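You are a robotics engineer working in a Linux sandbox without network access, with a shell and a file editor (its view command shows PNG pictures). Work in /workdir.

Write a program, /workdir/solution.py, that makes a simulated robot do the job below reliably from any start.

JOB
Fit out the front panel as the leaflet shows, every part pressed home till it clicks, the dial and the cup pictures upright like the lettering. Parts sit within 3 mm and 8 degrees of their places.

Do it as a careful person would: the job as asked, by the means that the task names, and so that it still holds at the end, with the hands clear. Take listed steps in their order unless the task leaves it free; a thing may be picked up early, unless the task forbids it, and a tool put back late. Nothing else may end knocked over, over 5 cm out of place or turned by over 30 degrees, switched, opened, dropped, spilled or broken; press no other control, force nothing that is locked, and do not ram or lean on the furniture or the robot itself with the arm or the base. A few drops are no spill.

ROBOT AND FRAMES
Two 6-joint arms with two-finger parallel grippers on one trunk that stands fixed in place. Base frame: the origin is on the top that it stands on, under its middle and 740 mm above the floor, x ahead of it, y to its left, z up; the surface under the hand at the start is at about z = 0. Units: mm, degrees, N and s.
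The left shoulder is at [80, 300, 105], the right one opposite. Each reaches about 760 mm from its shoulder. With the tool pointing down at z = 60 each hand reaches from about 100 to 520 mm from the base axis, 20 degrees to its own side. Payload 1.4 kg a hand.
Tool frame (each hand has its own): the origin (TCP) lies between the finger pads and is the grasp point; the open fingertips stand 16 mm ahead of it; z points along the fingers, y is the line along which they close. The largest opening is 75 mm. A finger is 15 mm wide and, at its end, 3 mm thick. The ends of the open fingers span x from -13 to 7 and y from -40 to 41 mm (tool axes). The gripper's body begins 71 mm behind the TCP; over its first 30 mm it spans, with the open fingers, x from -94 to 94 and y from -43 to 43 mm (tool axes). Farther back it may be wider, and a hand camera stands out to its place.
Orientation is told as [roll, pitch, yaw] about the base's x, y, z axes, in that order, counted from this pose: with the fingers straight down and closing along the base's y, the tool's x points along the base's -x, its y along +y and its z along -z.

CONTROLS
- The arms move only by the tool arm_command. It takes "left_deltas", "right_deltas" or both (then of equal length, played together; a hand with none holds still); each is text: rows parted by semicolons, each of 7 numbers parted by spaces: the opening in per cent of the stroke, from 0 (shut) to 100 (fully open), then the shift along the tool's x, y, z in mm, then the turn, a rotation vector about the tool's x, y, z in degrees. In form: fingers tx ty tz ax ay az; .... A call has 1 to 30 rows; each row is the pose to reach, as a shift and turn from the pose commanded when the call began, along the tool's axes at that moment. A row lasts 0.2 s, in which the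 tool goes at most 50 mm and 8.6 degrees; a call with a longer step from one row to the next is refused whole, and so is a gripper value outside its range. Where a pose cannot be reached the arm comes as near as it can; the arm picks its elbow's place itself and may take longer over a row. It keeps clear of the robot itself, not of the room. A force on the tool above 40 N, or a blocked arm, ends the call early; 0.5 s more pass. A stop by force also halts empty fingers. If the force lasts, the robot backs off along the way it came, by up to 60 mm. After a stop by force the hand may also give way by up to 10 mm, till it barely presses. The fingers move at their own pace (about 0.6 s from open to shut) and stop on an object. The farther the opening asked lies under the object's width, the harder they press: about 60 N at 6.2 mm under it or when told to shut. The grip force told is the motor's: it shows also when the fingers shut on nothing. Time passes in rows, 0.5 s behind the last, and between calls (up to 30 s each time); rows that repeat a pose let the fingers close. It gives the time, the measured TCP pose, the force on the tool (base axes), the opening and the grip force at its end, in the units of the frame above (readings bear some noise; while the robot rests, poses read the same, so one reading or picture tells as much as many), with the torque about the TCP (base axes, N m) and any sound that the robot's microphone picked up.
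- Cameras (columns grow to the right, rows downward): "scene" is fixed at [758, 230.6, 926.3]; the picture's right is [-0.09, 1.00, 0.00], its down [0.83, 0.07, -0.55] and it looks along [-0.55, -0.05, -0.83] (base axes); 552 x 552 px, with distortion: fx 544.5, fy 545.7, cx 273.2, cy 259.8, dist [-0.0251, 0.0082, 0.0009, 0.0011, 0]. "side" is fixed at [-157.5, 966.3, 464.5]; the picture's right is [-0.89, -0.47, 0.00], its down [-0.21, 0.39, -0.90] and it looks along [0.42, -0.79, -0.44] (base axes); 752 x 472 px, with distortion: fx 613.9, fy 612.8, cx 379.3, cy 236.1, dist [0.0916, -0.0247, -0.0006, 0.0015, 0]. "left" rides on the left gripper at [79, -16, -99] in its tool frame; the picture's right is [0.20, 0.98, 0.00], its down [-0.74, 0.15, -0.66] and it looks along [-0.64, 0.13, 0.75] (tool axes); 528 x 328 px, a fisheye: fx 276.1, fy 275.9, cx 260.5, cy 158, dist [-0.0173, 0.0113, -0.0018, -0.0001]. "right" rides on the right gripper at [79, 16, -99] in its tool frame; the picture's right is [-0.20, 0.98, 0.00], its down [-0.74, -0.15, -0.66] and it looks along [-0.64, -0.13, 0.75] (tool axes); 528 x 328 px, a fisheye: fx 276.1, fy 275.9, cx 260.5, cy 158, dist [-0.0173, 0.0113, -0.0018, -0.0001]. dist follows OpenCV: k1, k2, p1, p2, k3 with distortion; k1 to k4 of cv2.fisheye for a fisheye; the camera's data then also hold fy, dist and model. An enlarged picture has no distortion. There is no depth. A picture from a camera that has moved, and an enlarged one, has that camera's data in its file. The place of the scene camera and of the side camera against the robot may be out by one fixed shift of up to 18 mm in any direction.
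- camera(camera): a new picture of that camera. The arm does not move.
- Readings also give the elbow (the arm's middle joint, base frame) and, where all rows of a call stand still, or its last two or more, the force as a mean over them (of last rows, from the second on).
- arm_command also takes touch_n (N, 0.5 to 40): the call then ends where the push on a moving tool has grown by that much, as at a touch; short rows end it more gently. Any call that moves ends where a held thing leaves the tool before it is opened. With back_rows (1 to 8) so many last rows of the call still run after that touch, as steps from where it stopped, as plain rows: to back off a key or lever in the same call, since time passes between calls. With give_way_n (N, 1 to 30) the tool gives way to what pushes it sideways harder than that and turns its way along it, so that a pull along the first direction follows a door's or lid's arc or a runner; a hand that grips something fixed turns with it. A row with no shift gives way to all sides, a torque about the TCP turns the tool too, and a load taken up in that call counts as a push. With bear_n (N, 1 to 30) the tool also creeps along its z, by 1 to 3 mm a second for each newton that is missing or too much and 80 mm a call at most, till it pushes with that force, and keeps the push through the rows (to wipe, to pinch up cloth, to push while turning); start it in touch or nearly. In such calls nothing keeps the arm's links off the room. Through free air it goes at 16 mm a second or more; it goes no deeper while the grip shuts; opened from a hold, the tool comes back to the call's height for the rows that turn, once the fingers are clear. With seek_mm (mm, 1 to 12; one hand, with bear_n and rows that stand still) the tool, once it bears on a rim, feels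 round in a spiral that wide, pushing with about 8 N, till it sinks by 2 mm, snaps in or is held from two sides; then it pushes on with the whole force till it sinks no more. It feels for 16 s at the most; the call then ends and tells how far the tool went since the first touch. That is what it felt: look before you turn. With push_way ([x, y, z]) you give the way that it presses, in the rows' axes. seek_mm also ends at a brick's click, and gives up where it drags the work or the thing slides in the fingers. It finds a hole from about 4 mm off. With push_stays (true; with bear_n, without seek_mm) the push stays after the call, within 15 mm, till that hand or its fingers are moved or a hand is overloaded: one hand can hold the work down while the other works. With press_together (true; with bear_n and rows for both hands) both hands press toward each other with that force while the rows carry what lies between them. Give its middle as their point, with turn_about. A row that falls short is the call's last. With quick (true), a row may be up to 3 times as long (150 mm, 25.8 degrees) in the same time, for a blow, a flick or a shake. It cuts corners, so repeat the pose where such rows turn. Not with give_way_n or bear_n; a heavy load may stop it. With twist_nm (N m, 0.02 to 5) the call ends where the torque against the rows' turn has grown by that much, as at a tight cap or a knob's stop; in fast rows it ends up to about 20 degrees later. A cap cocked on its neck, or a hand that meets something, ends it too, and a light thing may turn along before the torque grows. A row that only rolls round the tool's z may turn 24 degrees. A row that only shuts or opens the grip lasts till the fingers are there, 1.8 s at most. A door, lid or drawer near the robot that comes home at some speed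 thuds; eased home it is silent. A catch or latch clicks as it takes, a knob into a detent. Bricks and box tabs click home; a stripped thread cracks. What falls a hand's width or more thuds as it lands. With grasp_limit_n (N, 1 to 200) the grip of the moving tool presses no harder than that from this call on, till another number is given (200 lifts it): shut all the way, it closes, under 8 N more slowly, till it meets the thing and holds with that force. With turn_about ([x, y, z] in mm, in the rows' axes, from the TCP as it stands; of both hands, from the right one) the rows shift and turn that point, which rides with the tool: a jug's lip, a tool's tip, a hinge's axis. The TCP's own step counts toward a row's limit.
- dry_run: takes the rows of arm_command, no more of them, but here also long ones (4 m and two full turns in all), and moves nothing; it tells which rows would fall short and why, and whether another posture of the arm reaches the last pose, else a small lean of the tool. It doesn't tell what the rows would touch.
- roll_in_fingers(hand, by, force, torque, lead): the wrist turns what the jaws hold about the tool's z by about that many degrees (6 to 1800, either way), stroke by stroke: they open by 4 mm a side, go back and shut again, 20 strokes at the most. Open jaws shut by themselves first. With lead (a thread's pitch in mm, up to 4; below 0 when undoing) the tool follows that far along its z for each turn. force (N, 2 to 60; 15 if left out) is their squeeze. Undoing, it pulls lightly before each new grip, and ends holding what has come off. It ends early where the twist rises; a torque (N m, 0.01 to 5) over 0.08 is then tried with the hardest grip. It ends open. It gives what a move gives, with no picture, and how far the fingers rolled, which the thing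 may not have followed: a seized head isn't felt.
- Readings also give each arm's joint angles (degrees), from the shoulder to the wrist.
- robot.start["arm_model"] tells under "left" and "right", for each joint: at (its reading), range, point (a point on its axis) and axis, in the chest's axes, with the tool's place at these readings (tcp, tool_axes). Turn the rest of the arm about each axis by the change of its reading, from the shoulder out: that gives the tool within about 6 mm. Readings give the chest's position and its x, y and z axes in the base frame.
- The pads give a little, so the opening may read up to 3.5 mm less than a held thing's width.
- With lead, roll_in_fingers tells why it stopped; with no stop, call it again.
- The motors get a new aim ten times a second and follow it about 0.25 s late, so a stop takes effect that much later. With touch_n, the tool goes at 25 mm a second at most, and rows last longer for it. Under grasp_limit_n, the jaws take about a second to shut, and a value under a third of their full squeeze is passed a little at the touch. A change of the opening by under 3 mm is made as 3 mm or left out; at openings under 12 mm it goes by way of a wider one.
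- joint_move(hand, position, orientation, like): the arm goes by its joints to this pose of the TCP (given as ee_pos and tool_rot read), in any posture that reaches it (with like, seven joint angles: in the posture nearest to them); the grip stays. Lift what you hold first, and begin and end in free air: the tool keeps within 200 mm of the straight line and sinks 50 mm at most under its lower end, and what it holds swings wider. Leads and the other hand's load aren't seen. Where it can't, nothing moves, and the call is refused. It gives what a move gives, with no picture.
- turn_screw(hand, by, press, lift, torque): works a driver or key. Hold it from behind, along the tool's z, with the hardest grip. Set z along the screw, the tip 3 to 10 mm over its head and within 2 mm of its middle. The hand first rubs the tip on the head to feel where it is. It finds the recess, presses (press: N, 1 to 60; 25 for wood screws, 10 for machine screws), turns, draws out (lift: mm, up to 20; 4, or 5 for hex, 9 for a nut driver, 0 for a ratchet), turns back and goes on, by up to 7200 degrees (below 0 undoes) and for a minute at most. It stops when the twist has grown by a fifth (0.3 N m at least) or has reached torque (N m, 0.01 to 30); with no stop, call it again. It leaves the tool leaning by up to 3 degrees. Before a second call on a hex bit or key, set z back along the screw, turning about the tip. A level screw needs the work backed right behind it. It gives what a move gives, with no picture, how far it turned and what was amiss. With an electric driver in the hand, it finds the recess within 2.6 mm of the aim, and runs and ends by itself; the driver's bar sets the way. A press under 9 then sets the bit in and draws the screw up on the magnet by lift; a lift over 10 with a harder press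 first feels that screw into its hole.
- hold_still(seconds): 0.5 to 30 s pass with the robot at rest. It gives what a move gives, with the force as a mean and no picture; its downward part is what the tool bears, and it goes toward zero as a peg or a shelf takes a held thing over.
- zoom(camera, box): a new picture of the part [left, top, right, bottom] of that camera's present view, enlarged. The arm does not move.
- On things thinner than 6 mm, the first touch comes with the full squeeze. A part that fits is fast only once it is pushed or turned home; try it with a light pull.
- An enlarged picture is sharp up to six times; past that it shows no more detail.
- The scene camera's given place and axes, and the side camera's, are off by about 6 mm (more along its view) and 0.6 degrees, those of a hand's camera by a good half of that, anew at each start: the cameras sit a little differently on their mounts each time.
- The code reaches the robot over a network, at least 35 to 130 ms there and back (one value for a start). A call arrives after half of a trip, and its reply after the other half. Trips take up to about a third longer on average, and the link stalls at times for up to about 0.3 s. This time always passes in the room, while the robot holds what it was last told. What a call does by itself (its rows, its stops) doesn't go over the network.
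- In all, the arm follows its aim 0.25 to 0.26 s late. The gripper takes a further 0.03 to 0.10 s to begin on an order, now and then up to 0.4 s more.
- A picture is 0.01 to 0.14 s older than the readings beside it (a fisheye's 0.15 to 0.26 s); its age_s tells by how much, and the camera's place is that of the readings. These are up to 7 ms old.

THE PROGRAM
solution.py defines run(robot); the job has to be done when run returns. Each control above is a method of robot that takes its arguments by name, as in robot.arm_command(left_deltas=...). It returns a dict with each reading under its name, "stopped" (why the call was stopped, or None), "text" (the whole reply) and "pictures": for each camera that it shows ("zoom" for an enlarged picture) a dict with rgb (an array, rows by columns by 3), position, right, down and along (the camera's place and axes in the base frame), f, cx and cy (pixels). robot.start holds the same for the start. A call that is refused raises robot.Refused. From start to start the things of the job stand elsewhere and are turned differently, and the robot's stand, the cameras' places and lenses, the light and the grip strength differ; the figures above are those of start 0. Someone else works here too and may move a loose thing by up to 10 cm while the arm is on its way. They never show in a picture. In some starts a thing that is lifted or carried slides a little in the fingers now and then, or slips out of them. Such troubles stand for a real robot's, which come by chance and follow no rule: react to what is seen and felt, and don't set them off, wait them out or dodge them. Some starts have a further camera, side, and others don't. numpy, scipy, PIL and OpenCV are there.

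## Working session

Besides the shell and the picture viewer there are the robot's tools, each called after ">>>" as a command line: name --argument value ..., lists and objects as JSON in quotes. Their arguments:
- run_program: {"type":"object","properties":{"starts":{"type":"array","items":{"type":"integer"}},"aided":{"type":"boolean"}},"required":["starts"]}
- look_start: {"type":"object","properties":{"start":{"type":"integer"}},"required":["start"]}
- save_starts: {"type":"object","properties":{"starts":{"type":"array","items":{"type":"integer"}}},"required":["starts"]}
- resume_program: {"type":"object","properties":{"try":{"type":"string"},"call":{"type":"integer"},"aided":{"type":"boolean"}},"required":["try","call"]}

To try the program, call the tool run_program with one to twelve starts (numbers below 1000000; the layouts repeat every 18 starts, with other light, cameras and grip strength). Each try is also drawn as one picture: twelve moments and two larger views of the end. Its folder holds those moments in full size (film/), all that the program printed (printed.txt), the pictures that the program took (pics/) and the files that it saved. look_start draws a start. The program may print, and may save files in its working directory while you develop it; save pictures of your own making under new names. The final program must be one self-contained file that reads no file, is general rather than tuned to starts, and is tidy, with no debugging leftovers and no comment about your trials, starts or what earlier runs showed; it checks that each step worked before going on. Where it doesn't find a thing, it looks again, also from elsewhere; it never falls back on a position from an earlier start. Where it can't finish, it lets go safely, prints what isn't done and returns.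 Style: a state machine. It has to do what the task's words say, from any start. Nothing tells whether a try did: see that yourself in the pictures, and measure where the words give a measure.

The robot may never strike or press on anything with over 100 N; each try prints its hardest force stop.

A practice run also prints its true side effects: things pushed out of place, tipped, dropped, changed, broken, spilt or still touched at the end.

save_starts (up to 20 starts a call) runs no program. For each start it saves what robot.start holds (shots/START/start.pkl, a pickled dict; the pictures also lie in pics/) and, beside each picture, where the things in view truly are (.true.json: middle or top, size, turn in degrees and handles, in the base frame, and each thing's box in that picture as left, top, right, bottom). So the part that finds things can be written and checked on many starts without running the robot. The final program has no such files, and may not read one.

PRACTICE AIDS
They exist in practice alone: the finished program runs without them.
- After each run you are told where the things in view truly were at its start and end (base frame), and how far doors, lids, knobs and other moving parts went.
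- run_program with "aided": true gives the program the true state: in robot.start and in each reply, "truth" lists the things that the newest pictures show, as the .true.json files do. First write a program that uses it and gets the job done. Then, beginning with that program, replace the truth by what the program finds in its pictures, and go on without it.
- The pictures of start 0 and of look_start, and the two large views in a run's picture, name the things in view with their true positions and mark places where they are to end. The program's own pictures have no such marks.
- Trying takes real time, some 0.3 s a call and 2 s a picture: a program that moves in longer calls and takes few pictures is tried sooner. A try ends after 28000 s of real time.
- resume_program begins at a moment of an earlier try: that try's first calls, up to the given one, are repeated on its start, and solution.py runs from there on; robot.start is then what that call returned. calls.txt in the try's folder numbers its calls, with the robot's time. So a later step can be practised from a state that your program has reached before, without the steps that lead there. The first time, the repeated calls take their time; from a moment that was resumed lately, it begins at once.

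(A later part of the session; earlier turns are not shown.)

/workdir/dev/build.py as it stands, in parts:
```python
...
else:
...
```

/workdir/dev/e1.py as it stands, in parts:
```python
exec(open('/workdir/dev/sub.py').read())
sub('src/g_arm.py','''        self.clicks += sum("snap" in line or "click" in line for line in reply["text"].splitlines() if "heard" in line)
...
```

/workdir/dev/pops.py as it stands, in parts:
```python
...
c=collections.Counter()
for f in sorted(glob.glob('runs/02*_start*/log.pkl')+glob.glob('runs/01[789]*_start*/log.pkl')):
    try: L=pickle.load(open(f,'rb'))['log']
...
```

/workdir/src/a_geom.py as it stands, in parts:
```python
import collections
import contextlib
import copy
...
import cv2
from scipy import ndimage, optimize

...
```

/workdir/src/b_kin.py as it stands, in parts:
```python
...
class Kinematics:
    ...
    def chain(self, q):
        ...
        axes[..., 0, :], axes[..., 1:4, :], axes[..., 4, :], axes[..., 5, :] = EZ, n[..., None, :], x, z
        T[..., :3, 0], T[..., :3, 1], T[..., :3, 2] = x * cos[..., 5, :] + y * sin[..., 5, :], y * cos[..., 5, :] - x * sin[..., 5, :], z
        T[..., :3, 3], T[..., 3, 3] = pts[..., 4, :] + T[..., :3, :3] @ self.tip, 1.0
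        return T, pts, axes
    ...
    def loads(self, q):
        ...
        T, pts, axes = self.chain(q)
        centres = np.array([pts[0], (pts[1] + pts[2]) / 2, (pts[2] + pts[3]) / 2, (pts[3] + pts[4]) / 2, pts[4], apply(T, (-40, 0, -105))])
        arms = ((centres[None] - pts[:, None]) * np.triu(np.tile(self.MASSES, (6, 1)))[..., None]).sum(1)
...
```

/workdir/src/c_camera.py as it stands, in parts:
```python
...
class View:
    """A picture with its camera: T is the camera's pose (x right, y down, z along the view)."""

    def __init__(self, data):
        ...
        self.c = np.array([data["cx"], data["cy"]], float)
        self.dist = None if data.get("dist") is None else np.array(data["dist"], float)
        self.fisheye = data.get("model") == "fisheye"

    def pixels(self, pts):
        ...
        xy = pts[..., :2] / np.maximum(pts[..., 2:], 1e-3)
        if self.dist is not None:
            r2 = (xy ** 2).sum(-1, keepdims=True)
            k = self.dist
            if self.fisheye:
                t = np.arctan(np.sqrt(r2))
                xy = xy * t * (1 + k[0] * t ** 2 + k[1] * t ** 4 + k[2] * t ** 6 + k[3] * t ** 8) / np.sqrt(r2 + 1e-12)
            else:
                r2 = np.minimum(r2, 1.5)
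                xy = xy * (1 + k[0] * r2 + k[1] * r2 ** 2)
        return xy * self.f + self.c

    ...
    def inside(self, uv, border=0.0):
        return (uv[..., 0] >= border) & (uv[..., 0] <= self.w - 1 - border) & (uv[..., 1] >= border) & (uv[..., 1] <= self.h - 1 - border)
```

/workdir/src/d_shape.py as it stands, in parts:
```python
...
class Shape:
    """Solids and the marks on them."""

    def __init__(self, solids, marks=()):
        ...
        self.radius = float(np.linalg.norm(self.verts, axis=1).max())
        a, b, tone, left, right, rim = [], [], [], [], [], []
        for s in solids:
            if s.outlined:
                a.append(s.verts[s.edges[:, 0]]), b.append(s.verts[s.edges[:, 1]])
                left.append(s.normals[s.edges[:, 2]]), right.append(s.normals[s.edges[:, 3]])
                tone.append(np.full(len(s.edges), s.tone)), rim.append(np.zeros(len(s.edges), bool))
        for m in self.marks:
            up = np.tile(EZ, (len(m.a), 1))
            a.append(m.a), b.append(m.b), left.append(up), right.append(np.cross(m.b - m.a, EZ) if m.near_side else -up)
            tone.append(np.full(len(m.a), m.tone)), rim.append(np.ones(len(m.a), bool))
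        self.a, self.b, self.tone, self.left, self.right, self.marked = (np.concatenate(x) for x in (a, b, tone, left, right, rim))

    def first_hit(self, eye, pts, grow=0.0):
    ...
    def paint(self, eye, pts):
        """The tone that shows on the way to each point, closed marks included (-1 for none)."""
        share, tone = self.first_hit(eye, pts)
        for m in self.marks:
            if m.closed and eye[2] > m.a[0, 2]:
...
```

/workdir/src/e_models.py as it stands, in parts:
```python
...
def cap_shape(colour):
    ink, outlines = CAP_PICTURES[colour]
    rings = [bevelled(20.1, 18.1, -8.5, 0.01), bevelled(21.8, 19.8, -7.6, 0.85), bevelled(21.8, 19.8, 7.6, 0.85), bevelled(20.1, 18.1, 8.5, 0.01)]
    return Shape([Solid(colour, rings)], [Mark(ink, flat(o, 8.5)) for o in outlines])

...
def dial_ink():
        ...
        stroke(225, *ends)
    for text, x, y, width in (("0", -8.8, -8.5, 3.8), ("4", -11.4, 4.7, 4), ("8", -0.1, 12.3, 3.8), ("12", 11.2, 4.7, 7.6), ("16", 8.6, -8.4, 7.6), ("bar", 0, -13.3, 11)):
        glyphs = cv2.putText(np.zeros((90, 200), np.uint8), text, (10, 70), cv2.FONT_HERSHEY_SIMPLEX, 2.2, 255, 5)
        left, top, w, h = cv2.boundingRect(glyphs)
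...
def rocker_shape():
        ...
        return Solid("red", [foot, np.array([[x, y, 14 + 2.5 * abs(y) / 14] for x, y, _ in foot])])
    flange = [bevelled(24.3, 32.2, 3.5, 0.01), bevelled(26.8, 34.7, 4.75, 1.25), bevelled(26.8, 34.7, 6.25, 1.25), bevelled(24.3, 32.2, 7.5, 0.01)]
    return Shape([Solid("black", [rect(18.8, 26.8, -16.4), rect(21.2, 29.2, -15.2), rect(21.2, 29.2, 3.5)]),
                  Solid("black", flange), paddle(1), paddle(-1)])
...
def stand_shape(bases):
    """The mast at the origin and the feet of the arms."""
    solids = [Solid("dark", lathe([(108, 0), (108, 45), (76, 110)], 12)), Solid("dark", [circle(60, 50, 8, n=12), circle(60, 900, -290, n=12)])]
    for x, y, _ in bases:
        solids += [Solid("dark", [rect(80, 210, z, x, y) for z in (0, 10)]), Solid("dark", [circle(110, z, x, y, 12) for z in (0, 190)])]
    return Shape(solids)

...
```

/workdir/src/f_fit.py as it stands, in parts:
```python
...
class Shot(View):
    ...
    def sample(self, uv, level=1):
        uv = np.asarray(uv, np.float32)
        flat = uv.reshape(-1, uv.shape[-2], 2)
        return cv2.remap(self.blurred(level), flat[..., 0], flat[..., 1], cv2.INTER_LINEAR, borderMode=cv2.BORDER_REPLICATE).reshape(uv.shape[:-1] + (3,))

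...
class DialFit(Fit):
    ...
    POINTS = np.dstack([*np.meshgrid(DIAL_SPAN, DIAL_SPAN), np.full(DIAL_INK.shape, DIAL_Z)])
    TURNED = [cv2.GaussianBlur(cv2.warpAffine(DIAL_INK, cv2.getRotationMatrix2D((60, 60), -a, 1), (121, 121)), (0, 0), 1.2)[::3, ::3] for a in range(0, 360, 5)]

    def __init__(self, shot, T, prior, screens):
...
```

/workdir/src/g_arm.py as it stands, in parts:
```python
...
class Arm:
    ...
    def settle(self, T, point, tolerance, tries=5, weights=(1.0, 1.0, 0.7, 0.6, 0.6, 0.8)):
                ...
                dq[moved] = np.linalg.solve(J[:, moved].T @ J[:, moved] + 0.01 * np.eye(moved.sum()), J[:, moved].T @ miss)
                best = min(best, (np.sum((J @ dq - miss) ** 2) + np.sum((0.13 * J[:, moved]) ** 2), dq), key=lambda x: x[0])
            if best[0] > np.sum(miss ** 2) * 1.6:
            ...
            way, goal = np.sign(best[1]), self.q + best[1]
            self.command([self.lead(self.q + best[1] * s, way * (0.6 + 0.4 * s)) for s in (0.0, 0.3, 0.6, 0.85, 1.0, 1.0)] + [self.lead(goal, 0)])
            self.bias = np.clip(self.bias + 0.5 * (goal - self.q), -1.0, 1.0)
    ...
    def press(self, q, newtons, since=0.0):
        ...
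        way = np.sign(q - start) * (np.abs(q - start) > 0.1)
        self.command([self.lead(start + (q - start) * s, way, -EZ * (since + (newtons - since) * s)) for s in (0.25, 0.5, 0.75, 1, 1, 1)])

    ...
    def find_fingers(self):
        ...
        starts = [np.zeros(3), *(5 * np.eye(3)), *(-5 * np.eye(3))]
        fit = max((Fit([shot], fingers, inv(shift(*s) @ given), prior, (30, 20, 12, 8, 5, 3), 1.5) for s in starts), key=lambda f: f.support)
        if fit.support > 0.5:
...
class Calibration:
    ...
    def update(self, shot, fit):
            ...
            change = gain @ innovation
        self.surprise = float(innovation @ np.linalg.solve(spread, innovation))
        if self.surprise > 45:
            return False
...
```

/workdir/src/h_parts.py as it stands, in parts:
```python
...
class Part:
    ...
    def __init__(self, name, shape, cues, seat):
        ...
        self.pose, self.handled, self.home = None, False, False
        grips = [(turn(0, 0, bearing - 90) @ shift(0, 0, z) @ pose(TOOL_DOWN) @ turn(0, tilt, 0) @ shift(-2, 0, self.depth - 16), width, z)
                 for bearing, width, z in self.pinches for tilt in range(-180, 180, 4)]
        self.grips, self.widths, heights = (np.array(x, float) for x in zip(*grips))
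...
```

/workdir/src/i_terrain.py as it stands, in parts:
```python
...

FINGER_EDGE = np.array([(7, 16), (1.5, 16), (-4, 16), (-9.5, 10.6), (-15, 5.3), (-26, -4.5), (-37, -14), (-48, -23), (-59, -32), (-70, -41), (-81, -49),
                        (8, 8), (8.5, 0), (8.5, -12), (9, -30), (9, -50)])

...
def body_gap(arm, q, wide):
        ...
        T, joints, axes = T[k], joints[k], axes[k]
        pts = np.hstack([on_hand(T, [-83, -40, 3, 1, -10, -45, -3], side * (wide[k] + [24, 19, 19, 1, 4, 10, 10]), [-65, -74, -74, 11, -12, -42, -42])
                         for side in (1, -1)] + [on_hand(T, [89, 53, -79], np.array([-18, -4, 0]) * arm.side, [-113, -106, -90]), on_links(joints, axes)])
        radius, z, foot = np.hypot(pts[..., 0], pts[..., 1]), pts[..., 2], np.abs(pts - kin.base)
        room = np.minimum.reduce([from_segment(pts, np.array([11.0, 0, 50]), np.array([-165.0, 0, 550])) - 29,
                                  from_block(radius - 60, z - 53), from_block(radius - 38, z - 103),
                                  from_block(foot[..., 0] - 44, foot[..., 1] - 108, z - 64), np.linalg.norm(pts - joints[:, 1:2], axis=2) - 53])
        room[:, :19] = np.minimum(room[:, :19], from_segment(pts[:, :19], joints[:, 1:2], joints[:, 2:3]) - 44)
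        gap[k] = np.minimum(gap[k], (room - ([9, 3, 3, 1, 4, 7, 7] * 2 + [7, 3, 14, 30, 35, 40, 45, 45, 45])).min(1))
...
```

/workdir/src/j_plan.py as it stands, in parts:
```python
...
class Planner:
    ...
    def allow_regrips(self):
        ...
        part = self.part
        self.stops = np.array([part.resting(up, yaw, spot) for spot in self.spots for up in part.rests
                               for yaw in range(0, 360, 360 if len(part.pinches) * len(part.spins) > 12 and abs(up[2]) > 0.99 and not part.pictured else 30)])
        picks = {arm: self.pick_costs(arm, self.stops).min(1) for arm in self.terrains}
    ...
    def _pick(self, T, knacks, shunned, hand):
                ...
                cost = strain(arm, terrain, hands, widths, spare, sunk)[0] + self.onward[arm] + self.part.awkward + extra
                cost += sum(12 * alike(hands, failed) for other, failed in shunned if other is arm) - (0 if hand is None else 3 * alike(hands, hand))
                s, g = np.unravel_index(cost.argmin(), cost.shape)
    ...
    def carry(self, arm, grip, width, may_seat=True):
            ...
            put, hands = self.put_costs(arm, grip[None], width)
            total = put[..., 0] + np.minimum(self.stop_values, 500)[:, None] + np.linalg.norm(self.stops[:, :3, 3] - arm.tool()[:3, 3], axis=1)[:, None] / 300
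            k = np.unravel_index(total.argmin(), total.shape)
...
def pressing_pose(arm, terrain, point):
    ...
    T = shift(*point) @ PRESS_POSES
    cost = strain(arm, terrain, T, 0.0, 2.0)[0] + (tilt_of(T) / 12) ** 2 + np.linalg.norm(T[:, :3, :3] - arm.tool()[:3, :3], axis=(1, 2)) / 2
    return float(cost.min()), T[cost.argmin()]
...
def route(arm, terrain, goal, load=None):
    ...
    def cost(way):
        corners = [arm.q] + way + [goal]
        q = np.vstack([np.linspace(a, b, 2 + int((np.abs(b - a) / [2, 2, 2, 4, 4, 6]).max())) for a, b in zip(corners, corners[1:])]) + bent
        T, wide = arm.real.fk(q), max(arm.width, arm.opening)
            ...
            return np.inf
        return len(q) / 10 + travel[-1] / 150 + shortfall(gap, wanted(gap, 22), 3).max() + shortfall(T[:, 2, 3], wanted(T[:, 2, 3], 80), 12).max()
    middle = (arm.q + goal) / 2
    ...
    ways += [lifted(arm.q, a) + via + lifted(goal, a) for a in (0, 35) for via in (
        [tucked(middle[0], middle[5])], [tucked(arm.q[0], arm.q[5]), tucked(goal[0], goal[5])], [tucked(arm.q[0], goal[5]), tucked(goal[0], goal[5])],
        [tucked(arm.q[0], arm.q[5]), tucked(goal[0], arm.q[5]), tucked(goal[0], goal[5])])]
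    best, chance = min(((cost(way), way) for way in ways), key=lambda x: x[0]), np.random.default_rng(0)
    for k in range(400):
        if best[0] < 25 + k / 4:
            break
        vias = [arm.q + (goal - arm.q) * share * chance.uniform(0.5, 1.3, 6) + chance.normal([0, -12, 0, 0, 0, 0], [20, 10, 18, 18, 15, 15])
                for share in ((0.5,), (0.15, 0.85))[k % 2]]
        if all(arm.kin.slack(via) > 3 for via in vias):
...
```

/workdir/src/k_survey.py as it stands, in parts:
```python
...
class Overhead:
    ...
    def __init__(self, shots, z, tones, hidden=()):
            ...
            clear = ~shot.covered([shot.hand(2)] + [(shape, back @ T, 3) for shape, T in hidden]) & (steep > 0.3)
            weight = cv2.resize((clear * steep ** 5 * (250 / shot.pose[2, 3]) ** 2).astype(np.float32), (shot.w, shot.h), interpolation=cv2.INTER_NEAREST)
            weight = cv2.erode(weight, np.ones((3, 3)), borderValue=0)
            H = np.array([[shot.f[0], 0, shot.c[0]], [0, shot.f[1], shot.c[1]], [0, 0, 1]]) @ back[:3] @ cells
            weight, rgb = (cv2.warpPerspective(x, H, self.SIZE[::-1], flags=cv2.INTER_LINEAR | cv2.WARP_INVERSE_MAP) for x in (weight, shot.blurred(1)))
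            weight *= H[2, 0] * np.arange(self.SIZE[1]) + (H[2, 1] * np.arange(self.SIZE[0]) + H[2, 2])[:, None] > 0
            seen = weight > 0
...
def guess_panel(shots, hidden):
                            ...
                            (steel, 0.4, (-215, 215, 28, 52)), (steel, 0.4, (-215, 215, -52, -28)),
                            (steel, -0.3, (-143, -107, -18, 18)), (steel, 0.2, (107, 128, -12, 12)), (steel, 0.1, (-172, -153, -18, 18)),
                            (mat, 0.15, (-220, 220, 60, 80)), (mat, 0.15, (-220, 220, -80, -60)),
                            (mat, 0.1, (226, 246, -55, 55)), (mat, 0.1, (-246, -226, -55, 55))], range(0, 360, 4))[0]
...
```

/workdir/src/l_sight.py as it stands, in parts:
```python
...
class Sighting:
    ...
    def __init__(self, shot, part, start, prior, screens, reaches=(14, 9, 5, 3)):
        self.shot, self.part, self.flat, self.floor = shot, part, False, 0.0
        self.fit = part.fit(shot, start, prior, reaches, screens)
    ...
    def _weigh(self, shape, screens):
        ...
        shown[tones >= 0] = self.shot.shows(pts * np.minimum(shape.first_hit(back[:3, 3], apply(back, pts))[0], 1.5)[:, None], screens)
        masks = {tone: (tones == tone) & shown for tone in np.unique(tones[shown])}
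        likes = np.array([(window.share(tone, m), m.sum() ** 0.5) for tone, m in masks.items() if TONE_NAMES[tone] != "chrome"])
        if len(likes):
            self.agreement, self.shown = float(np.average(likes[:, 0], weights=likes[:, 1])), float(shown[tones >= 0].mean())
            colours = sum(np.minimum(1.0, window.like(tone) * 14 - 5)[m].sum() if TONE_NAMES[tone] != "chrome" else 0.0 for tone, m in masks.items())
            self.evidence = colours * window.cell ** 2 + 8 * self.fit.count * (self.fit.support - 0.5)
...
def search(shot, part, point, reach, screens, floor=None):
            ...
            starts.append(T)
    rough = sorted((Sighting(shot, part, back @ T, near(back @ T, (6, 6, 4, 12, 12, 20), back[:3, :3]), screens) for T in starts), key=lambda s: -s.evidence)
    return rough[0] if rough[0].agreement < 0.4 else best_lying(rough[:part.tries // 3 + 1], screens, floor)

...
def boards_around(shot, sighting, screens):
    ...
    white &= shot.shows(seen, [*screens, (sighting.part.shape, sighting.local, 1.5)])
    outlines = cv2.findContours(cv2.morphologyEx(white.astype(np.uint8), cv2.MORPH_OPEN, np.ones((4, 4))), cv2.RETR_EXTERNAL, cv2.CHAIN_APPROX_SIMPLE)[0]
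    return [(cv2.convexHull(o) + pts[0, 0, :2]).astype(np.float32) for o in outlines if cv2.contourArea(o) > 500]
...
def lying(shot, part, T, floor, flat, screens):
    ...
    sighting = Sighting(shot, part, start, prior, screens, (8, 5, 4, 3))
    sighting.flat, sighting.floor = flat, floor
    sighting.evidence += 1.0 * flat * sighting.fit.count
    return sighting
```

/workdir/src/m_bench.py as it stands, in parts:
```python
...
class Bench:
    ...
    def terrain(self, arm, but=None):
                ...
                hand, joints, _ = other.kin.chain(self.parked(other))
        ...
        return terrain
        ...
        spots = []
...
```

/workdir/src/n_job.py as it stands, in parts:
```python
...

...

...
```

```bash
cd /workdir && awk 'length>136 {print FILENAME":"FNR": "length}' src/*.py | tr '\n' ' '; echo; cat dev/sub.py; cat dev/replay.py; cat dev/debug.py; cat dev/record.py; cat dev/state.py; ls runs | tail -20
```

```text
src/b_kin.py:59: 137 src/b_kin.py:78: 139 src/c_camera.py:35: 138 src/e_models.py:19: 146 src/e_models.py:47: 171 src/e_models.py:68: 147 src/e_models.py:116: 144 src/e_models.py:118: 137 src/f_fit.py:44: 154 src/f_fit.py:149: 160 src/g_arm.py:147: 146 src/g_arm.py:155: 138 src/g_arm.py:208: 141 src/h_parts.py:24: 139 src/i_terrain.py:44: 152 src/i_terrain.py:92: 150 src/i_terrain.py:93: 154 src/i_terrain.py:97: 144 src/j_plan.py:88: 158 src/j_plan.py:119: 149 src/j_plan.py:132: 158 src/j_plan.py:146: 141 src/j_plan.py:188: 140 src/j_plan.py:199: 146 src/j_plan.py:204: 150 src/j_plan.py:210: 140 src/k_survey.py:15: 154 src/k_survey.py:18: 152 src/k_survey.py:69: 137 src/l_sight.py:78: 149 src/l_sight.py:189: 157 src/l_sight.py:214: 153 src/m_bench.py:50: 141 src/m_bench.py:58: 156 src/m_bench.py:62: 153 src/m_bench.py:113: 142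 src/m_bench.py:137: 150 src/m_bench.py:262: 139 src/n_job.py:91: 145 src/n_job.py:185: 143 src/n_job.py:196: 151 src/n_job.py:249: 141 
def sub(f,a,b,n=1):
    f='/workdir/'+f; s=open(f).read(); assert s.count(a)==n,(f,a,s.count(a)); open(f,'w').write(s.replace(a,b))
class Diverged(BaseException): pass
class Replay:
    class Refused(Exception): pass
    def __init__(s,d,strict=False):
        d=d if d.startswith('/') else _g.glob('/workdir/runs/'+d)[0]
        x=pickle.load(open(d+'/log.pkl','rb')); s.dir,s.start,s.log,s.n,s.strict,s.stop=d,x['start'],x['log'],0,strict,None
        s.files=sorted((f for f in _g.glob(d+'/pics/*_zoom.png')),key=lambda f:int(f.split('/')[-1].split('_')[0]))
        s.zoom_index=np.cumsum([n=='zoom' and 'refused' not in r for n,k,r in s.log])-1
    def reply(s,n):
        r=s.log[n][2]
        if s.log[n][0]=='zoom': r={**r,'pictures':{'zoom':{**r['pictures']['zoom'],'rgb':cv2.imread(s.files[s.zoom_index[n]])[:,:,::-1].copy()}}}
        return r
    def __getattr__(s,name):
        def call(**kw):
            if s.n>=len(s.log) or s.n==s.stop or s.log[s.n][0]!=name or (s.strict and s.log[s.n][1]!=kw): raise Diverged(f'call {s.n}: {name}')
            s.n+=1
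            if 'refused' in s.log[s.n-1][2]: raise s.Refused(s.log[s.n-1][2]['refused'])
            return s.reply(s.n-1)
        return call
# dev only: writes debug.txt and overlay pictures
import os as _os
np.set_printoptions(precision=1,suppress=True,linewidth=200)
_LOG=[]; _N=[0]; _JOB=[None]; _PICS=[True]
def _say(*a):
    j=_JOB[0]; n=len(j.robot.log) if isinstance(getattr(j.robot,'__dict__',{}).get('log'),list) and 'n' not in j.robot.__dict__ else j.robot.n
    _LOG.append(f'{n} '+' '.join(f'{x:.2f}' if isinstance(x,float) else str(x) for x in a))
    if _PICS[0]: open('debug.txt','a').write(_LOG[-1]+'\n')
def _snap(shot,items,txt):
    if not _PICS[0]: return ''
    im=shot.rgb[:,:,::-1].copy()
    for shape,T in items:
        e,s=shape.outline(inv(T)[:3,3],1.3); P=apply(T,shape.on_edges(e,s)[0]); P=P[P[:,2]>10]
        for u in shot.pixels(P):
            if abs(u).max()<3000: cv2.circle(im,(int(u[0]*16),int(u[1]*16)),11,(255,0,255),-1,cv2.LINE_AA,4)
    _N[0]+=1; txt=f'v{_N[0]} {txt}'
    cv2.putText(im,txt,(3,18),0,.65,(0,0,0),3); cv2.putText(im,txt,(3,18),0,.65,(0,255,255),1)
    cv2.imwrite(f'v{_N[0]:03d}.jpg',im,[cv2.IMWRITE_JPEG_QUALITY,88]); return f'v{_N[0]}'
def _q(s): return 'None' if not s else f's{s.fit.support:.2f} a{s.agreement:.2f} q{s.quality:.2f} sh{s.shown:.1f}'
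def _wrap(cls,name,after):
    f=getattr(cls,name)
    def g(self,*a,**k):
        r=f(self,*a,**k); after(self,r,*a,**k); return r
    g.__name__=name; setattr(cls,name,g)
def _run(self):
    _JOB[0]=self; state=self.survey
    while state:
        _say('==',state.__name__,self.part.name if self.part else '',self.arm.hand if self.arm else '','t',self.bench.arms[0].reply['t'] if not self.arm else self.arm.reply['t'])
        try: state=state()
        except (Blocked,self.robot.Refused) as e:
            _say('!!',type(e).__name__,str(e)[:230]); state=self.recover
Job.run=_run
def _sight(b,r,shot,part,point,reach):
    _say('  sight',part.name,point,_q(r),*([r.pose[:3,3],'up',r.pose[2,:3],'flat',r.flat,_snap(shot,[(part.shape,r.local)],part.name+' '+_q(r))] if r else []))
_wrap(Bench,'sight',_sight)
_wrap(Bench,'sight_again',lambda b,r,shot,part:_say('  again',*(['None'] if r is None else [r[:3,3],'moved',offset_from(r,part.pose)]),_snap(shot,[(part.shape,inv(shot.pose)@(part.pose if r is None else r))],'again')))
_wrap(Bench,'sight_seated',lambda b,r,shot,part,seat:_say('  seated',_q(r),np.array(part.misfit(r.pose,seat)),(inv(seat)@r.pose)[:3,3],'clicks',b.clicks()-_JOB[0].clicks,_snap(shot,[(part.shape,r.local)],'seated '+_q(r))))
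_wrap(Bench,'bare',lambda b,r,*a:_say('  bare',r))
_wrap(Bench,'find_panel',lambda b,r:_say('  panel',r,b.calibration.place))
def _see(h,r,shot,screens=()):
    if not screens: _say('  hold',r,_q(h.sighting),'w',h.arm.width,'off',offset_from(h.local,h.expected),'at',h.local[:3,3],_snap(shot,[(h.part.shape,inv(h.arm.mount)@h.local)],'hold '+_q(h.sighting)))
_wrap(Hold,'see',_see)
_wrap(Hold,'lower',lambda h,r,mm:_say('  lower',mm))
_fit=[None,None]
def _cfit(c,r,shot,screens=()): _fit[:]=r,shot
_wrap(Calibration,'fit',_cfit)
def _measure(j,r,learn=False):
    f,shot=_fit; h=j.hold; t=[f'  measure p{f.support:.2f}/{f.count}']
    if h and j.seat is not None:
        D=inv(j.part.seated(h.pose,j.seat)); t+=[_q(h.sighting),'foot',apply(inv(j.seat)@j.arm.tool(),h.foot)-EZ*j.part.shape.verts[:,2].min(),'rot',rotvec((D@h.pose)[:3,:3]),'at',h.local[:3,3]]
    if j.seat is not None: t+=['cal',(j.seat-j.bench.seat(j.part))[:3,3]]
    _say(*t,_snap(shot,[(PANEL,f.T)]+([h.screen()[:2]] if h else []),'measure'))
_wrap(Job,'measure',_measure)
def _press(a,r,q,n,since=0):
    j=_JOB[0]; rel=apply(inv(j.seat),(j.hold.pose if j.hold else a.tool()@shift(*FINGERTIP))[:3,3])
    _say('  press',n,'F',np.array(a.reply[a.hand+'_contact_force']),'enc',rel,'clicks',a.clicks,'w',a.width,*[l for l in a.reply['text'].splitlines() if 'heard' in l or 'leant' in l])
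_wrap(Arm,'press',_press)
_wrap(Arm,'rub',lambda a,r,*x:_say('  rub'))
_wrap(Arm,'settle',lambda a,r,*x,**k:_say('  settle',r))
def _take(a,r,reply):
    if _JOB[0]:
        for l in reply['text'].splitlines():
            if 'heard' in l or 'leant' in l: _say('  ##',l[:160])
_wrap(Arm,'take',_take)
_h=Job.height
def _height(j):
    r=_h(j); _say('  height',r); return r
Job.height=_height
_wrap(Planner,'pick',lambda p,r,*a:_say('  pick',*(['None'] if r is None else [r[0].hand,'tilt',float(tilt_of(r[1])),'y',float(r[1][2,1]),r[1][:3,3],'open',float(r[2])])))
_wrap(Planner,'carry',lambda p,r,*a:_say('  plan',*(['None'] if r is None else [r[0],'tilt',float(tilt_of(r[1])),r[1][:3,3],'rel',r[2]])))
import pickle as _pickle, time as _time, traceback as _tb
class Recorder:
    def __init__(s,robot):
        s.robot,s.start,s.Refused,s.log=robot,robot.start,robot.Refused,[]
    def __getattr__(s,name):
        def call(**kw):
            try: r=getattr(s.robot,name)(**kw)
            except s.Refused as e:
                s.log.append((name,kw,{'refused':str(e)})); raise
            s.log.append((name,kw,{**r,'pictures':{k:{**p,'rgb':None} for k,p in r.get('pictures',{}).items()}})); return r
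        return call
_plain_run=run
def run(robot):
    r=Recorder(robot); t0=_time.time(); c0=_time.process_time()
    try: _plain_run(r)
    except Exception: print(_tb.format_exc()[-900:])
    finally:
        _pickle.dump(dict(start=robot.start,log=r.log),open('log.pkl','wb'))
        print(f'calls {len(r.log)} real {_time.time()-t0:.0f} cpu {_time.process_time()-c0:.0f} mem {__import__("resource").getrusage(0).ru_maxrss>>10} began {_time.strftime("%M:%S",_time.gmtime(t0))}')
# state.py RUN CALL:STATE ... : replays runs/NNN_solution.py and pickles the job at those state boundaries -> cache/state_RUN_CALL.pkl
import sys,glob as _g,pickle
_run_name=sys.argv[1]; _wanted={(int(a.split(':')[0]),a.split(':')[1]) for a in sys.argv[2:]}
exec(compile(open(f'/workdir/runs/{_run_name[:3]}_solution.py').read(),'sol','exec'))
exec(open('/workdir/dev/replay.py').read())
_PICS[0]=False
class _P(pickle.Pickler):
    def persistent_id(s,o): return 'robot' if o is robot else None
def _gs(s): return {k:({} if k=='_blurred' else v) for k,v in s.__dict__.items() if k!='image'}
Shot.__getstate__=_gs
robot=Replay(_run_name,True); job=Job(robot); _JOB[0]=job; state=job.survey
while _wanted:
    key=(robot.n,state.__name__)
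    if key in _wanted:
        _wanted.remove(key); _P(open(f'/workdir/cache/state_{_run_name}_{robot.n}.pkl','wb')).dump((job,key[1])); print('saved',key,flush=True)
        if not _wanted: break
    try: state=state()
    except (Blocked,robot.Refused): state=job.recover
023_start34
023_start35
023_start43
023_start44
023_start48
023_start51
024_solution.py
024_start38
024_start40
024_start42
024_start45
024_start46
024_start51
025_solution.py
025_start46
025_start47
025_start49
025_start50
025_start52
025_start53
```

```bash
cd /workdir && cp -r src /workdir/cache/src_025 && cat > /tmp/tidy.py <<'EOF'
exec(open('/workdir/dev/sub.py').read())
sub('src/a_geom.py','import collections\n','''"""Fits out the front panel in the leaflet's order: five caps, the gauge, two lenses, the rocker and two knobs.

The hands' cameras map the bench and find the panel and the parts, by fitting their shapes to the pictures; sightings of
the panel also teach the offsets and the sag of the soft arms. Each part is taken up, put down and gripped anew where it
lies badly, lined up with its seat in a picture that shows both, pushed till it clicks, and looked at in its place.
The state machine is the class Job, at the end. Units are mm, degrees and N; poses are 4 x 4 matrices in the base frame.
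"""
import collections
''')
sub('src/a_geom.py','from scipy import ndimage, optimize','from scipy import ndimage')
sub('src/b_kin.py','''        T[..., :3, 0], T[..., :3, 1], T[..., :3, 2] = x * cos[..., 5, :] + y * sin[..., 5, :], y * cos[..., 5, :] - x * sin[..., 5, :], z
        T[..., :3, 3], T[..., 3, 3] = pts''','''        T[..., :3, 0], T[..., :3, 1] = x * cos[..., 5, :] + y * sin[..., 5, :], y * cos[..., 5, :] - x * sin[..., 5, :]
        T[..., :3, 2] = z
        T[..., :3, 3], T[..., 3, 3] = pts''')
sub('src/b_kin.py','''        centres = np.array([pts[0], (pts[1] + pts[2]) / 2, (pts[2] + pts[3]) / 2, (pts[3] + pts[4]) / 2, pts[4], apply(T, (-40, 0, -105))])''',
'''        centres = np.array([pts[0], *((pts[1:4] + pts[2:5]) / 2), pts[4], apply(T, (-40, 0, -105))])''')
sub('src/c_camera.py','''        self.dist = None if data.get("dist") is None else np.array(data["dist"], float)
        self.fisheye = data.get("model") == "fisheye"
''','''        self.fisheye = np.array(data["dist"], float) if data.get("model") == "fisheye" else None
''')
sub('src/c_camera.py','''        if self.dist is not None:
            r2 = (xy ** 2).sum(-1, keepdims=True)
            k = self.dist
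            if self.fisheye:
                t = np.arctan(np.sqrt(r2))
                xy = xy * t * (1 + k[0] * t ** 2 + k[1] * t ** 4 + k[2] * t ** 6 + k[3] * t ** 8) / np.sqrt(r2 + 1e-12)
            else:
                r2 = np.minimum(r2, 1.5)
                xy = xy * (1 + k[0] * r2 + k[1] * r2 ** 2)
''','''        if self.fisheye is not None:
            r2, k = (xy ** 2).sum(-1, keepdims=True), self.fisheye
            t = np.arctan(np.sqrt(r2))
            xy = xy * t * (1 + k[0] * t ** 2 + k[1] * t ** 4 + k[2] * t ** 6 + k[3] * t ** 8) / np.sqrt(r2 + 1e-12)
''')
sub('src/c_camera.py','''        return (uv[..., 0] >= border) & (uv[..., 0] <= self.w - 1 - border) & (uv[..., 1] >= border) & (uv[..., 1] <= self.h - 1 - border)''',
'''        u, v = uv[..., 0], uv[..., 1]
        return (u >= border) & (u <= self.w - 1 - border) & (v >= border) & (v <= self.h - 1 - border)''')
sub('src/c_camera.py','''is the camera's pose (x right, y down, z along the view)."""''','''is the camera's pose (x right, y down, z along the view), fisheye its distortion if any."""''')
sub('src/d_shape.py','''        a, b, tone, left, right, rim = [], [], [], [], [], []
        for s in solids:
            if s.outlined:
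                a.append(s.verts[s.edges[:, 0]]), b.append(s.verts[s.edges[:, 1]])
                left.append(s.normals[s.edges[:, 2]]), right.append(s.normals[s.edges[:, 3]])
                tone.append(np.full(len(s.edges), s.tone)), rim.append(np.zeros(len(s.edges), bool))
        for m in self.marks:
            up = np.tile(EZ, (len(m.a), 1))
            a.append(m.a), b.append(m.b), left.append(up), right.append(np.cross(m.b - m.a, EZ) if m.near_side else -up)
            tone.append(np.full(len(m.a), m.tone)), rim.append(np.ones(len(m.a), bool))
        self.a, self.b, self.tone, self.left, self.right, self.marked = (np.concatenate(x) for x in (a, b, tone, left, right, rim))
''','''        lines = []
        for s in solids:
            if s.outlined:
                a, b, left, right = s.edges.T
                lines.append((s.verts[a], s.verts[b], s.normals[left], s.normals[right], np.full(len(a), s.tone), np.zeros(len(a), bool)))
        for m in self.marks:
            up = np.tile(EZ, (len(m.a), 1))
            lines.append((m.a, m.b, up, np.cross(m.b - m.a, EZ) if m.near_side else -up, np.full(len(up), m.tone), np.ones(len(up), bool)))
        self.a, self.b, self.left, self.right, self.tone, self.marked = (np.concatenate(x) for x in zip(*lines))
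'''.replace('''                lines.append((s.verts[a], s.verts[b], s.normals[left], s.normals[right], np.full(len(a), s.tone), np.zeros(len(a), bool)))''',
'''                edges.append((s.verts[a], s.verts[b], s.normals[left], s.normals[right], [s.tone] * len(a), [False] * len(a)))''').replace(
'''            lines.append((m.a, m.b, up, np.cross(m.b - m.a, EZ) if m.near_side else -up, np.full(len(up), m.tone), np.ones(len(up), bool)))''',
'''            edges.append((m.a, m.b, up, np.cross(m.b - m.a, EZ) if m.near_side else -up, [m.tone] * len(up), [True] * len(up)))''').replace('lines = []','edges = []').replace('zip(*lines)','zip(*edges)'))
sub('src/d_shape.py','''    """Solids and the marks on them."""''','''    """Solids and the marks on them. Each edge runs from a to b, between faces with the normals left and right."""''')
sub('src/d_shape.py','share, tone = self.first_hit(eye, pts)\n        for m','tone = self.first_hit(eye, pts)[1]\n        for m')
sub('src/e_models.py','''    rings = [bevelled(20.1, 18.1, -8.5, 0.01), bevelled(21.8, 19.8, -7.6, 0.85), bevelled(21.8, 19.8, 7.6, 0.85), bevelled(20.1, 18.1, 8.5, 0.01)]''',
'''    rings = [bevelled(20.1, 18.1, -8.5, 0.01), bevelled(21.8, 19.8, -7.6, 0.85),
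             bevelled(21.8, 19.8, 7.6, 0.85), bevelled(20.1, 18.1, 8.5, 0.01)]''')
sub('src/e_models.py','''("8", -0.1, 12.3, 3.8), ("12", 11.2''','''("8", -0.1, 12.3, 3.8),
                              ("12", 11.2''')
sub('src/e_models.py','''bevelled(26.8, 34.7, 4.75, 1.25), bevelled''','''bevelled(26.8, 34.7, 4.75, 1.25),
              bevelled''')
sub('src/e_models.py','''    solids = [Solid("dark", lathe([(108, 0), (108, 45), (76, 110)], 12)), Solid(''','''    solids = [Solid("dark", lathe([(108, 0), (108, 45), (76, 110)], 12)),
              Solid(''')
sub('src/e_models.py','''for z in (0, 10)]), Solid("dark", [circle(110''','''for z in (0, 10)]),
                   Solid("dark", [circle(110''')
sub('src/f_fit.py','''        flat = uv.reshape(-1, uv.shape[-2], 2)
        return cv2.remap(self.blurred(level), flat[..., 0], flat[..., 1], cv2.INTER_LINEAR, borderMode=cv2.BORDER_REPLICATE).reshape(uv.shape[:-1] + (3,))''',
'''        rows = uv.reshape(-1, uv.shape[-2], 2)
        rgb = cv2.remap(self.blurred(level), rows[..., 0], rows[..., 1], cv2.INTER_LINEAR, borderMode=cv2.BORDER_REPLICATE)
        return rgb.reshape(uv.shape[:-1] + (3,))''')
sub('src/f_fit.py','''(0, 0), 1.2)[::3, ::3] for a in range(0, 360, 5)]''','''(0, 0), 1.2)[::3, ::3]
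              for a in range(0, 360, 5)]''')
sub('src/g_arm.py','''                best = min(best, (np.sum((J @ dq''','''                best = min(best, (np.sum((J @ dq''')
sub('src/g_arm.py','''            self.command([self.lead(self.q + best[1] * s, way * (0.6 + 0.4 * s)) for s in (0.0, 0.3, 0.6, 0.85, 1.0, 1.0)] + [self.lead(goal, 0)])''',
'''            aims = [self.lead(self.q + best[1] * s, way * (0.6 + 0.4 * s)) for s in (0.0, 0.3, 0.6, 0.85, 1.0, 1.0)]
            self.command(aims + [self.lead(goal, 0)])''')
sub('src/g_arm.py','''        self.command([self.lead(start + (q - start) * s, way, -EZ * (since + (newtons - since) * s)) for s in (0.25, 0.5, 0.75, 1, 1, 1)])''',
'''        shares = (0.25, 0.5, 0.75, 1, 1, 1)
        self.command([self.lead(start + (q - start) * s, way, -EZ * (since + (newtons - since) * s)) for s in shares])''')
sub('src/g_arm.py','''        fit = max((Fit([shot], fingers, inv(shift(*s) @ given), prior, (30, 20, 12, 8, 5, 3), 1.5) for s in starts), key=lambda f: f.support)''',
'''        fits = [Fit([shot], fingers, inv(shift(*s) @ given), prior, (30, 20, 12, 8, 5, 3), 1.5) for s in starts]
        fit = max(fits, key=lambda f: f.support)''')
sub('src/g_arm.py','''        self.surprise = float(innovation @ np.linalg.solve(spread, innovation))
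        if self.surprise > 45:''','''        if innovation @ np.linalg.solve(spread, innovation) > 45:''')
sub('src/h_parts.py','''        grips = [(turn(0, 0, bearing - 90) @ shift(0, 0, z) @ pose(TOOL_DOWN) @ turn(0, tilt, 0) @ shift(-2, 0, self.depth - 16), width, z)
''','''        back = shift(-2, 0, self.depth - 16)
        grips = [(turn(0, 0, bearing - 90) @ shift(0, 0, z) @ pose(TOOL_DOWN) @ turn(0, tilt, 0) @ back, width, z)
''')
sub('src/i_terrain.py','''(-37, -14), (-48, -23), (-59, -32), (-70, -41), (-81, -49),
                        (8, 8),''','''(-37, -14), (-48, -23), (-59, -32),
                        (-70, -41), (-81, -49), (8, 8),''')
sub('src/i_terrain.py','''        pts = np.hstack([on_hand(T, [-83, -40, 3, 1, -10, -45, -3], side * (wide[k] + [24, 19, 19, 1, 4, 10, 10]), [-65, -74, -74, 11, -12, -42, -42])
                         for side in (1, -1)] + [on_hand(T, [89, 53, -79], np.array([-18, -4, 0]) * arm.side, [-113, -106, -90]), on_links(joints, axes)])
''','''        across = wide[k] + [24, 19, 19, 1, 4, 10, 10]
        jaws = [on_hand(T, [-83, -40, 3, 1, -10, -45, -3], side * across, [-65, -74, -74, 11, -12, -42, -42]) for side in (1, -1)]
        housing = on_hand(T, [89, 53, -79], np.array([-18, -4, 0]) * arm.side, [-113, -106, -90])
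        pts = np.hstack([*jaws, housing, on_links(joints, axes)])
''')
sub('src/i_terrain.py','''z - 64), np.linalg.norm''','''z - 64),
                                  np.linalg.norm''')
sub('src/j_plan.py','''        self.stops = np.array([part.resting(up, yaw, spot) for spot in self.spots for up in part.rests
                               for yaw in range(0, 360, 360 if len(part.pinches) * len(part.spins) > 12 and abs(up[2]) > 0.99 and not part.pictured else 30)])''',
'''        plain = len(part.pinches) * len(part.spins) > 12 and not part.pictured
        self.stops = np.array([part.resting(up, yaw, spot) for spot in self.spots for up in part.rests
                               for yaw in range(0, 360, 360 if plain and abs(up[2]) > 0.99 else 30)])''')
sub('src/j_plan.py','''                cost += sum(12 * alike(hands, failed) for other, failed in shunned if other is arm) - (0 if hand is None else 3 * alike(hands, hand))''',
'''                favour = 0 if hand is None else 3 * alike(hands, hand)
                cost += sum(12 * alike(hands, failed) for other, failed in shunned if other is arm) - favour''')
sub('src/j_plan.py','''            total = put[..., 0] + np.minimum(self.stop_values, 500)[:, None] + np.linalg.norm(self.stops[:, :3, 3] - arm.tool()[:3, 3], axis=1)[:, None] / 300''',
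'''            far = np.linalg.norm(self.stops[:, :3, 3] - arm.tool()[:3, 3], axis=1)
            total = put[..., 0] + np.minimum(self.stop_values, 500)[:, None] + far[:, None] / 300''')
sub('src/j_plan.py','''    cost = strain(arm, terrain, T, 0.0, 2.0)[0] + (tilt_of(T) / 12) ** 2 + np.linalg.norm(T[:, :3, :3] - arm.tool()[:3, :3], axis=(1, 2)) / 2''',
'''    change = np.linalg.norm(T[:, :3, :3] - arm.tool()[:3, :3], axis=(1, 2))
    cost = strain(arm, terrain, T, 0.0, 2.0)[0] + (tilt_of(T) / 12) ** 2 + change / 2''')
sub('src/j_plan.py','''        q = np.vstack([np.linspace(a, b, 2 + int((np.abs(b - a) / [2, 2, 2, 4, 4, 6]).max())) for a, b in zip(corners, corners[1:])]) + bent''',
'''        legs = [np.linspace(a, b, 2 + int((np.abs(b - a) / [2, 2, 2, 4, 4, 6]).max())) for a, b in zip(corners, corners[1:])]
        q = np.vstack(legs) + bent''')
sub('src/j_plan.py','''        return len(q) / 10 + travel[-1] / 150 + shortfall(gap, wanted(gap, 22), 3).max() + shortfall(T[:, 2, 3], wanted(T[:, 2, 3], 80), 12).max()''',
'''        tight, low = shortfall(gap, wanted(gap, 22), 3).max(), shortfall(T[:, 2, 3], wanted(T[:, 2, 3], 80), 12).max()
        return len(q) / 10 + travel[-1] / 150 + tight + low''')
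sub('src/j_plan.py','''        [tucked(middle[0], middle[5])], [tucked(arm.q[0], arm.q[5]), tucked(goal[0], goal[5])], [tucked(arm.q[0], goal[5]), tucked(goal[0], goal[5])],
''','''        [tucked(middle[0], middle[5])],
        [tucked(arm.q[0], arm.q[5]), tucked(goal[0], goal[5])],
        [tucked(arm.q[0], goal[5]), tucked(goal[0], goal[5])],
''')
sub('src/j_plan.py','''        vias = [arm.q + (goal - arm.q) * share * chance.uniform(0.5, 1.3, 6) + chance.normal([0, -12, 0, 0, 0, 0], [20, 10, 18, 18, 15, 15])
                for share in ((0.5,), (0.15, 0.85))[k % 2]]''','''        vias = [arm.q + (goal - arm.q) * share * chance.uniform(0.5, 1.3, 6)
                + chance.normal([0, -12, 0, 0, 0, 0], [20, 10, 18, 18, 15, 15]) for share in ((0.5,), (0.15, 0.85))[k % 2]]''')
sub('src/k_survey.py','''            weight = cv2.resize((clear * steep ** 5 * (250 / shot.pose[2, 3]) ** 2).astype(np.float32), (shot.w, shot.h), interpolation=cv2.INTER_NEAREST)
''','''            weight = (clear * steep ** 5 * (250 / shot.pose[2, 3]) ** 2).astype(np.float32)
            weight = cv2.resize(weight, (shot.w, shot.h), interpolation=cv2.INTER_NEAREST)
''')
sub('src/k_survey.py','''flags=cv2.INTER_LINEAR | cv2.WARP_INVERSE_MAP) for x in''','''flags=cv2.INTER_LINEAR | cv2.WARP_INVERSE_MAP)
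                           for x in''')
sub('src/k_survey.py','''                            (steel, -0.3, (-143, -107, -18, 18)), (steel, 0.2, (107, 128, -12, 12)), (steel, 0.1, (-172, -153, -18, 18)),
                            (mat, 0.15, (-220, 220, 60, 80)),''','''                            (steel, -0.3, (-143, -107, -18, 18)), (steel, 0.2, (107, 128, -12, 12)),
                            (steel, 0.1, (-172, -153, -18, 18)), (mat, 0.15, (-220, 220, 60, 80)),''')
sub('src/l_sight.py','''            colours = sum(np.minimum(1.0, window.like(tone) * 14 - 5)[m].sum() if TONE_NAMES[tone] != "chrome" else 0.0 for tone, m in masks.items())''',
'''            colours = sum(np.minimum(1.0, window.like(tone) * 14 - 5)[m].sum() for tone, m in masks.items())''')
sub('src/l_sight.py','''        masks = {tone: (tones == tone) & shown for tone in np.unique(tones[shown])}
        likes = np.array([(window.share(tone, m), m.sum() ** 0.5) for tone, m in masks.items() if TONE_NAMES[tone] != "chrome"])''',
'''        masks = {tone: (tones == tone) & shown for tone in np.unique(tones[shown]) if TONE_NAMES[tone] != "chrome"}
        likes = np.array([(window.share(tone, m), m.sum() ** 0.5) for tone, m in masks.items()])''')
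sub('src/l_sight.py','''    rough = sorted((Sighting(shot, part, back @ T, near(back @ T, (6, 6, 4, 12, 12, 20), back[:3, :3]), screens) for T in starts), key=lambda s: -s.evidence)
''','''    rough = [Sighting(shot, part, back @ T, near(back @ T, (6, 6, 4, 12, 12, 20), back[:3, :3]), screens) for T in starts]
    rough.sort(key=lambda s: -s.evidence)
''')
sub('src/l_sight.py','''    outlines = cv2.findContours(cv2.morphologyEx(white.astype(np.uint8), cv2.MORPH_OPEN, np.ones((4, 4))), cv2.RETR_EXTERNAL, cv2.CHAIN_APPROX_SIMPLE)[0]''',
'''    white = cv2.morphologyEx(white.astype(np.uint8), cv2.MORPH_OPEN, np.ones((4, 4)))
    outlines = cv2.findContours(white, cv2.RETR_EXTERNAL, cv2.CHAIN_APPROX_SIMPLE)[0]''')
sub('src/l_sight.py','self.shot, self.part, self.flat, self.floor = shot, part, False, 0.0','self.shot, self.part = shot, part')
sub('src/l_sight.py','    sighting.flat, sighting.floor = flat, floor\n','')
sub('src/l_sight.py','sighting.evidence += 1.0 * flat * sighting.fit.count','sighting.evidence += flat * sighting.fit.count')
sub('src/m_bench.py','''                terrain.stack(np.vstack([circle(190, 0, *joints[0, :2]), circle(170, 0, *joints[2, :2]), circle(220, 0, *hand[:2, 3])]), 500)''',
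'''                outline = [circle(190, 0, *joints[0, :2]), circle(170, 0, *joints[2, :2]), circle(220, 0, *hand[:2, 3])]
                terrain.stack(np.vstack(outline), 500)''')
sub('src/m_bench.py','''+ Overhead.distance(self.calibration.place) / 150 + shortfall(Overhead.distance((0, 0)), 200, 30)
''','''+ Overhead.distance(self.calibration.place) / 150
        cost += shortfall(Overhead.distance((0, 0)), 200, 30)
''')
sub('src/m_bench.py','''for radius in (230, 310, 390)] + [shortfall''','''for radius in (230, 310, 390)]
        wishes += [shortfall''')
sub('src/m_bench.py','''        wanted = (Overhead.distance(self.calibration.place) < 560) & (np.min([Overhead.distance(arm.kin.base) for arm in self.arms], 0) < 680)
        wanted &= smooth(self.ground.clutter, 30) < 0.3''','''        wanted = (Overhead.distance(self.calibration.place) < 560) & (smooth(self.ground.clutter, 30) < 0.3)
        wanted &= np.min([Overhead.distance(arm.kin.base) for arm in self.arms], 0) < 680''')
sub('src/m_bench.py','''        points = sorted(apply(self.calibration.panel(), [(x, 0, 0) for x in (-140, -70, 0, 70, 140)]), key=lambda p: np.linalg.norm(p - arm.kin.base))
        ways = []''','''        points = apply(self.calibration.panel(), [(x, 0, 0) for x in (-140, -70, 0, 70, 140)])
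        points, ways = sorted(points, key=lambda p: np.linalg.norm(p - arm.kin.base)), []''')
sub('src/m_bench.py','''            if sighting and sighting.quality > part.least / 2 and (sighting.shown < 0.8 or not sighting.good) and sighting.agreement > 0.6:
''','''            likely = sighting and sighting.quality > part.least / 2 and sighting.agreement > 0.6
            if likely and (sighting.shown < 0.8 or not sighting.good):
''')
sub('src/n_job.py','''        self.planner = Planner(part, bench.seat(part), {arm: bench.terrain(arm, part) for arm in bench.arms}, bench.free_spots(part), self.tried)''',
'''        terrains = {arm: bench.terrain(arm, part) for arm in bench.arms}
        self.planner = Planner(part, bench.seat(part), terrains, bench.free_spots(part), self.tried)''')
sub('src/n_job.py','''        screens = bench.screens(shot, part)
        seen = hold is None or hold.see(shot, [*screens, (PANEL, inv(shot.pose) @ bench.calibration.panel(), -1.0)]) and hold.sighting.readable
        fit = bench.calibration.fit(shot, screens + [hold.screen() if hold else (part.shape, inv(shot.pose) @ part.pose, 2.0)])''',
'''        back, screens = inv(shot.pose), bench.screens(shot, part)
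        seen = hold is None or hold.see(shot, [*screens, (PANEL, back @ bench.calibration.panel(), -1.0)]) and hold.sighting.readable
        fit = bench.calibration.fit(shot, screens + [hold.screen() if hold else (part.shape, back @ part.pose, 2.0)])''')
sub('src/n_job.py','''        return shift(*ahead * np.cross(across, EZ) + aside * across + height * EZ) @ self.part.seated(self.hold.pose, self.seat) @ inv(self.hold.local)''',
'''        offset = ahead * np.cross(across, EZ) + aside * across + height * EZ
        return shift(*offset) @ self.part.seated(self.hold.pose, self.seat) @ inv(self.hold.local)''')
sub('src/n_job.py','''            force = self.push(arm.angles_for(self.hand_for(self.release)), self.PUSHES if self.release < 2.5 and self.height() < 7 else (4,))''',
'''            forces = self.PUSHES if self.release < 2.5 and self.height() < 7 else (4,)
            force = self.push(arm.angles_for(self.hand_for(self.release)), forces)''')
sub('src/n_job.py','''        bench, arm, part, hold = self.bench, self.arm, self.part, self.hold
        point = (self.goal''','''        bench, arm, hold = self.bench, self.arm, self.hold
        point = (self.goal''')
sub('dev/debug.py',"'flat',r.flat,","")
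EOF
python3 /tmp/tidy.py && awk 'length>136 {print FILENAME":"FNR": "length}' src/*.py; grep -n "\.flat\|\.floor\|surprise" dev/*.py | cut -c1-80; grep -n "fisheye" src/*.py | cut -c1-170
```

```text
dev/ev_scale.py:10:        F=Sighting(shot,part,S.local,near(S.local,(30,30,30,.
dev/ev_sight.py:16:        out.append((NAME[name],s,d,dy,between(S.pose[:3,2],EZ
dev/ev_sight.py:17:           crop(shot,S,150,f"{s} s{S.fit.support:.2f} a{S.agr
dev/x5.py:23:    print('panel',round(f.support,2),f.count,ok,round(getattr(cal,'
dev/xlib.py:23:    print('panel',round(f.support,2),f.count,ok,round(getattr(cal
src/c_camera.py:3:    """A picture with its camera: T is the camera's pose (x right, y down, z along the view), fisheye its distortion if any."""
src/c_camera.py:11:        self.fisheye = np.array(data["dist"], float) if data.get("model") == "fisheye" else None
src/c_camera.py:17:        if self.fisheye is not None:
src/c_camera.py:18:            r2, k = (xy ** 2).sum(-1, keepdims=True), self.fisheye
src/g_arm.py:36:        self.fisheye = View(robot.start["pictures"][hand])
src/g_arm.py:37:        self.mount = pose((inv(self.aim) @ self.fisheye.T)[:3, :3], (79.2, -16.3 * self.side, -99.8))
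src/g_arm.py:199:        half = min(max(size / 2 * self.fisheye.f[0] / np.linalg.norm(at), 35), self.fisheye.h / 2)
src/g_arm.py:200:        u, v = np.clip(self.fisheye.pixels(at), half, [self.fisheye.w - half, self.fisheye.h - half])
```

```bash
cd /workdir && python3 - <<'EOF'
import pickle,glob,collections
c=collections.Counter()
for f in glob.glob('runs/02*_start*/log.pkl')+glob.glob('shots/*/start.pkl'):
    x=pickle.load(open(f,'rb')); s=x.get('start',x)
    for h in('left','right'):
        p=s['pictures'][h]; c[(p.get('model'),p['rgb'].shape,round(p['f']/10))]+=1
print(c)
exec(open('/workdir/dev/sub.py').read())
sub('src/n_job.py','''            except (Blocked, self.robot.Refused):''','''            except (Blocked, self.robot.Refused, ValueError, ArithmeticError, cv2.error):''')
sub('src/n_job.py','''        """After a stop or a lost part: gets''','''        """After a stop, a lost part or a picture that made no sense: gets''')
sub('dev/debug.py','''        except (Blocked,self.robot.Refused) as e:
            _say('!!',type(e).__name__,str(e)[:230]); state=self.recover''','''        except (Blocked,self.robot.Refused) as e:
            _say('!!',type(e).__name__,str(e)[:230]); state=self.recover
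        except (ValueError,ArithmeticError,cv2.error) as e:
            import traceback; print(traceback.format_exc()[-500:]); _say('!!',type(e).__name__,str(e)[:230]); state=self.recover''')
EOF
python3 dev/build.py && cat > dev/same.py <<'EOF'
# same.py RUN : strict replay of a recorded run with the present clean solution.py
import sys,glob as _g,pickle,time
exec(compile(open('/workdir/solution.py').read(),'sol','exec'))
exec(open('/workdir/dev/replay.py').read())
r=Replay(sys.argv[1],True); t=time.time()
try: run(r); print(sys.argv[1],'same',r.n,len(r.log),round(time.time()-t))
except Diverged as e: print(sys.argv[1],'diverged',e,len(r.log))
EOF
nproc; free -g | head -2; for s in 46 49 52; do OMP_NUM_THREADS=1 python3 dev/same.py 025_start$s & done; wait
```

```text
Counter({('fisheye', (328, 528, 3), 28): 108})
2
               total        used        free      shared  buff/cache   available
Mem:               3           0           3           0           0           3
All parts are fitted.
025_start49 same 512 512 137
All parts are fitted.
025_start52 same 481 481 150
All parts are fitted.
025_start46 same 527 527 159
```

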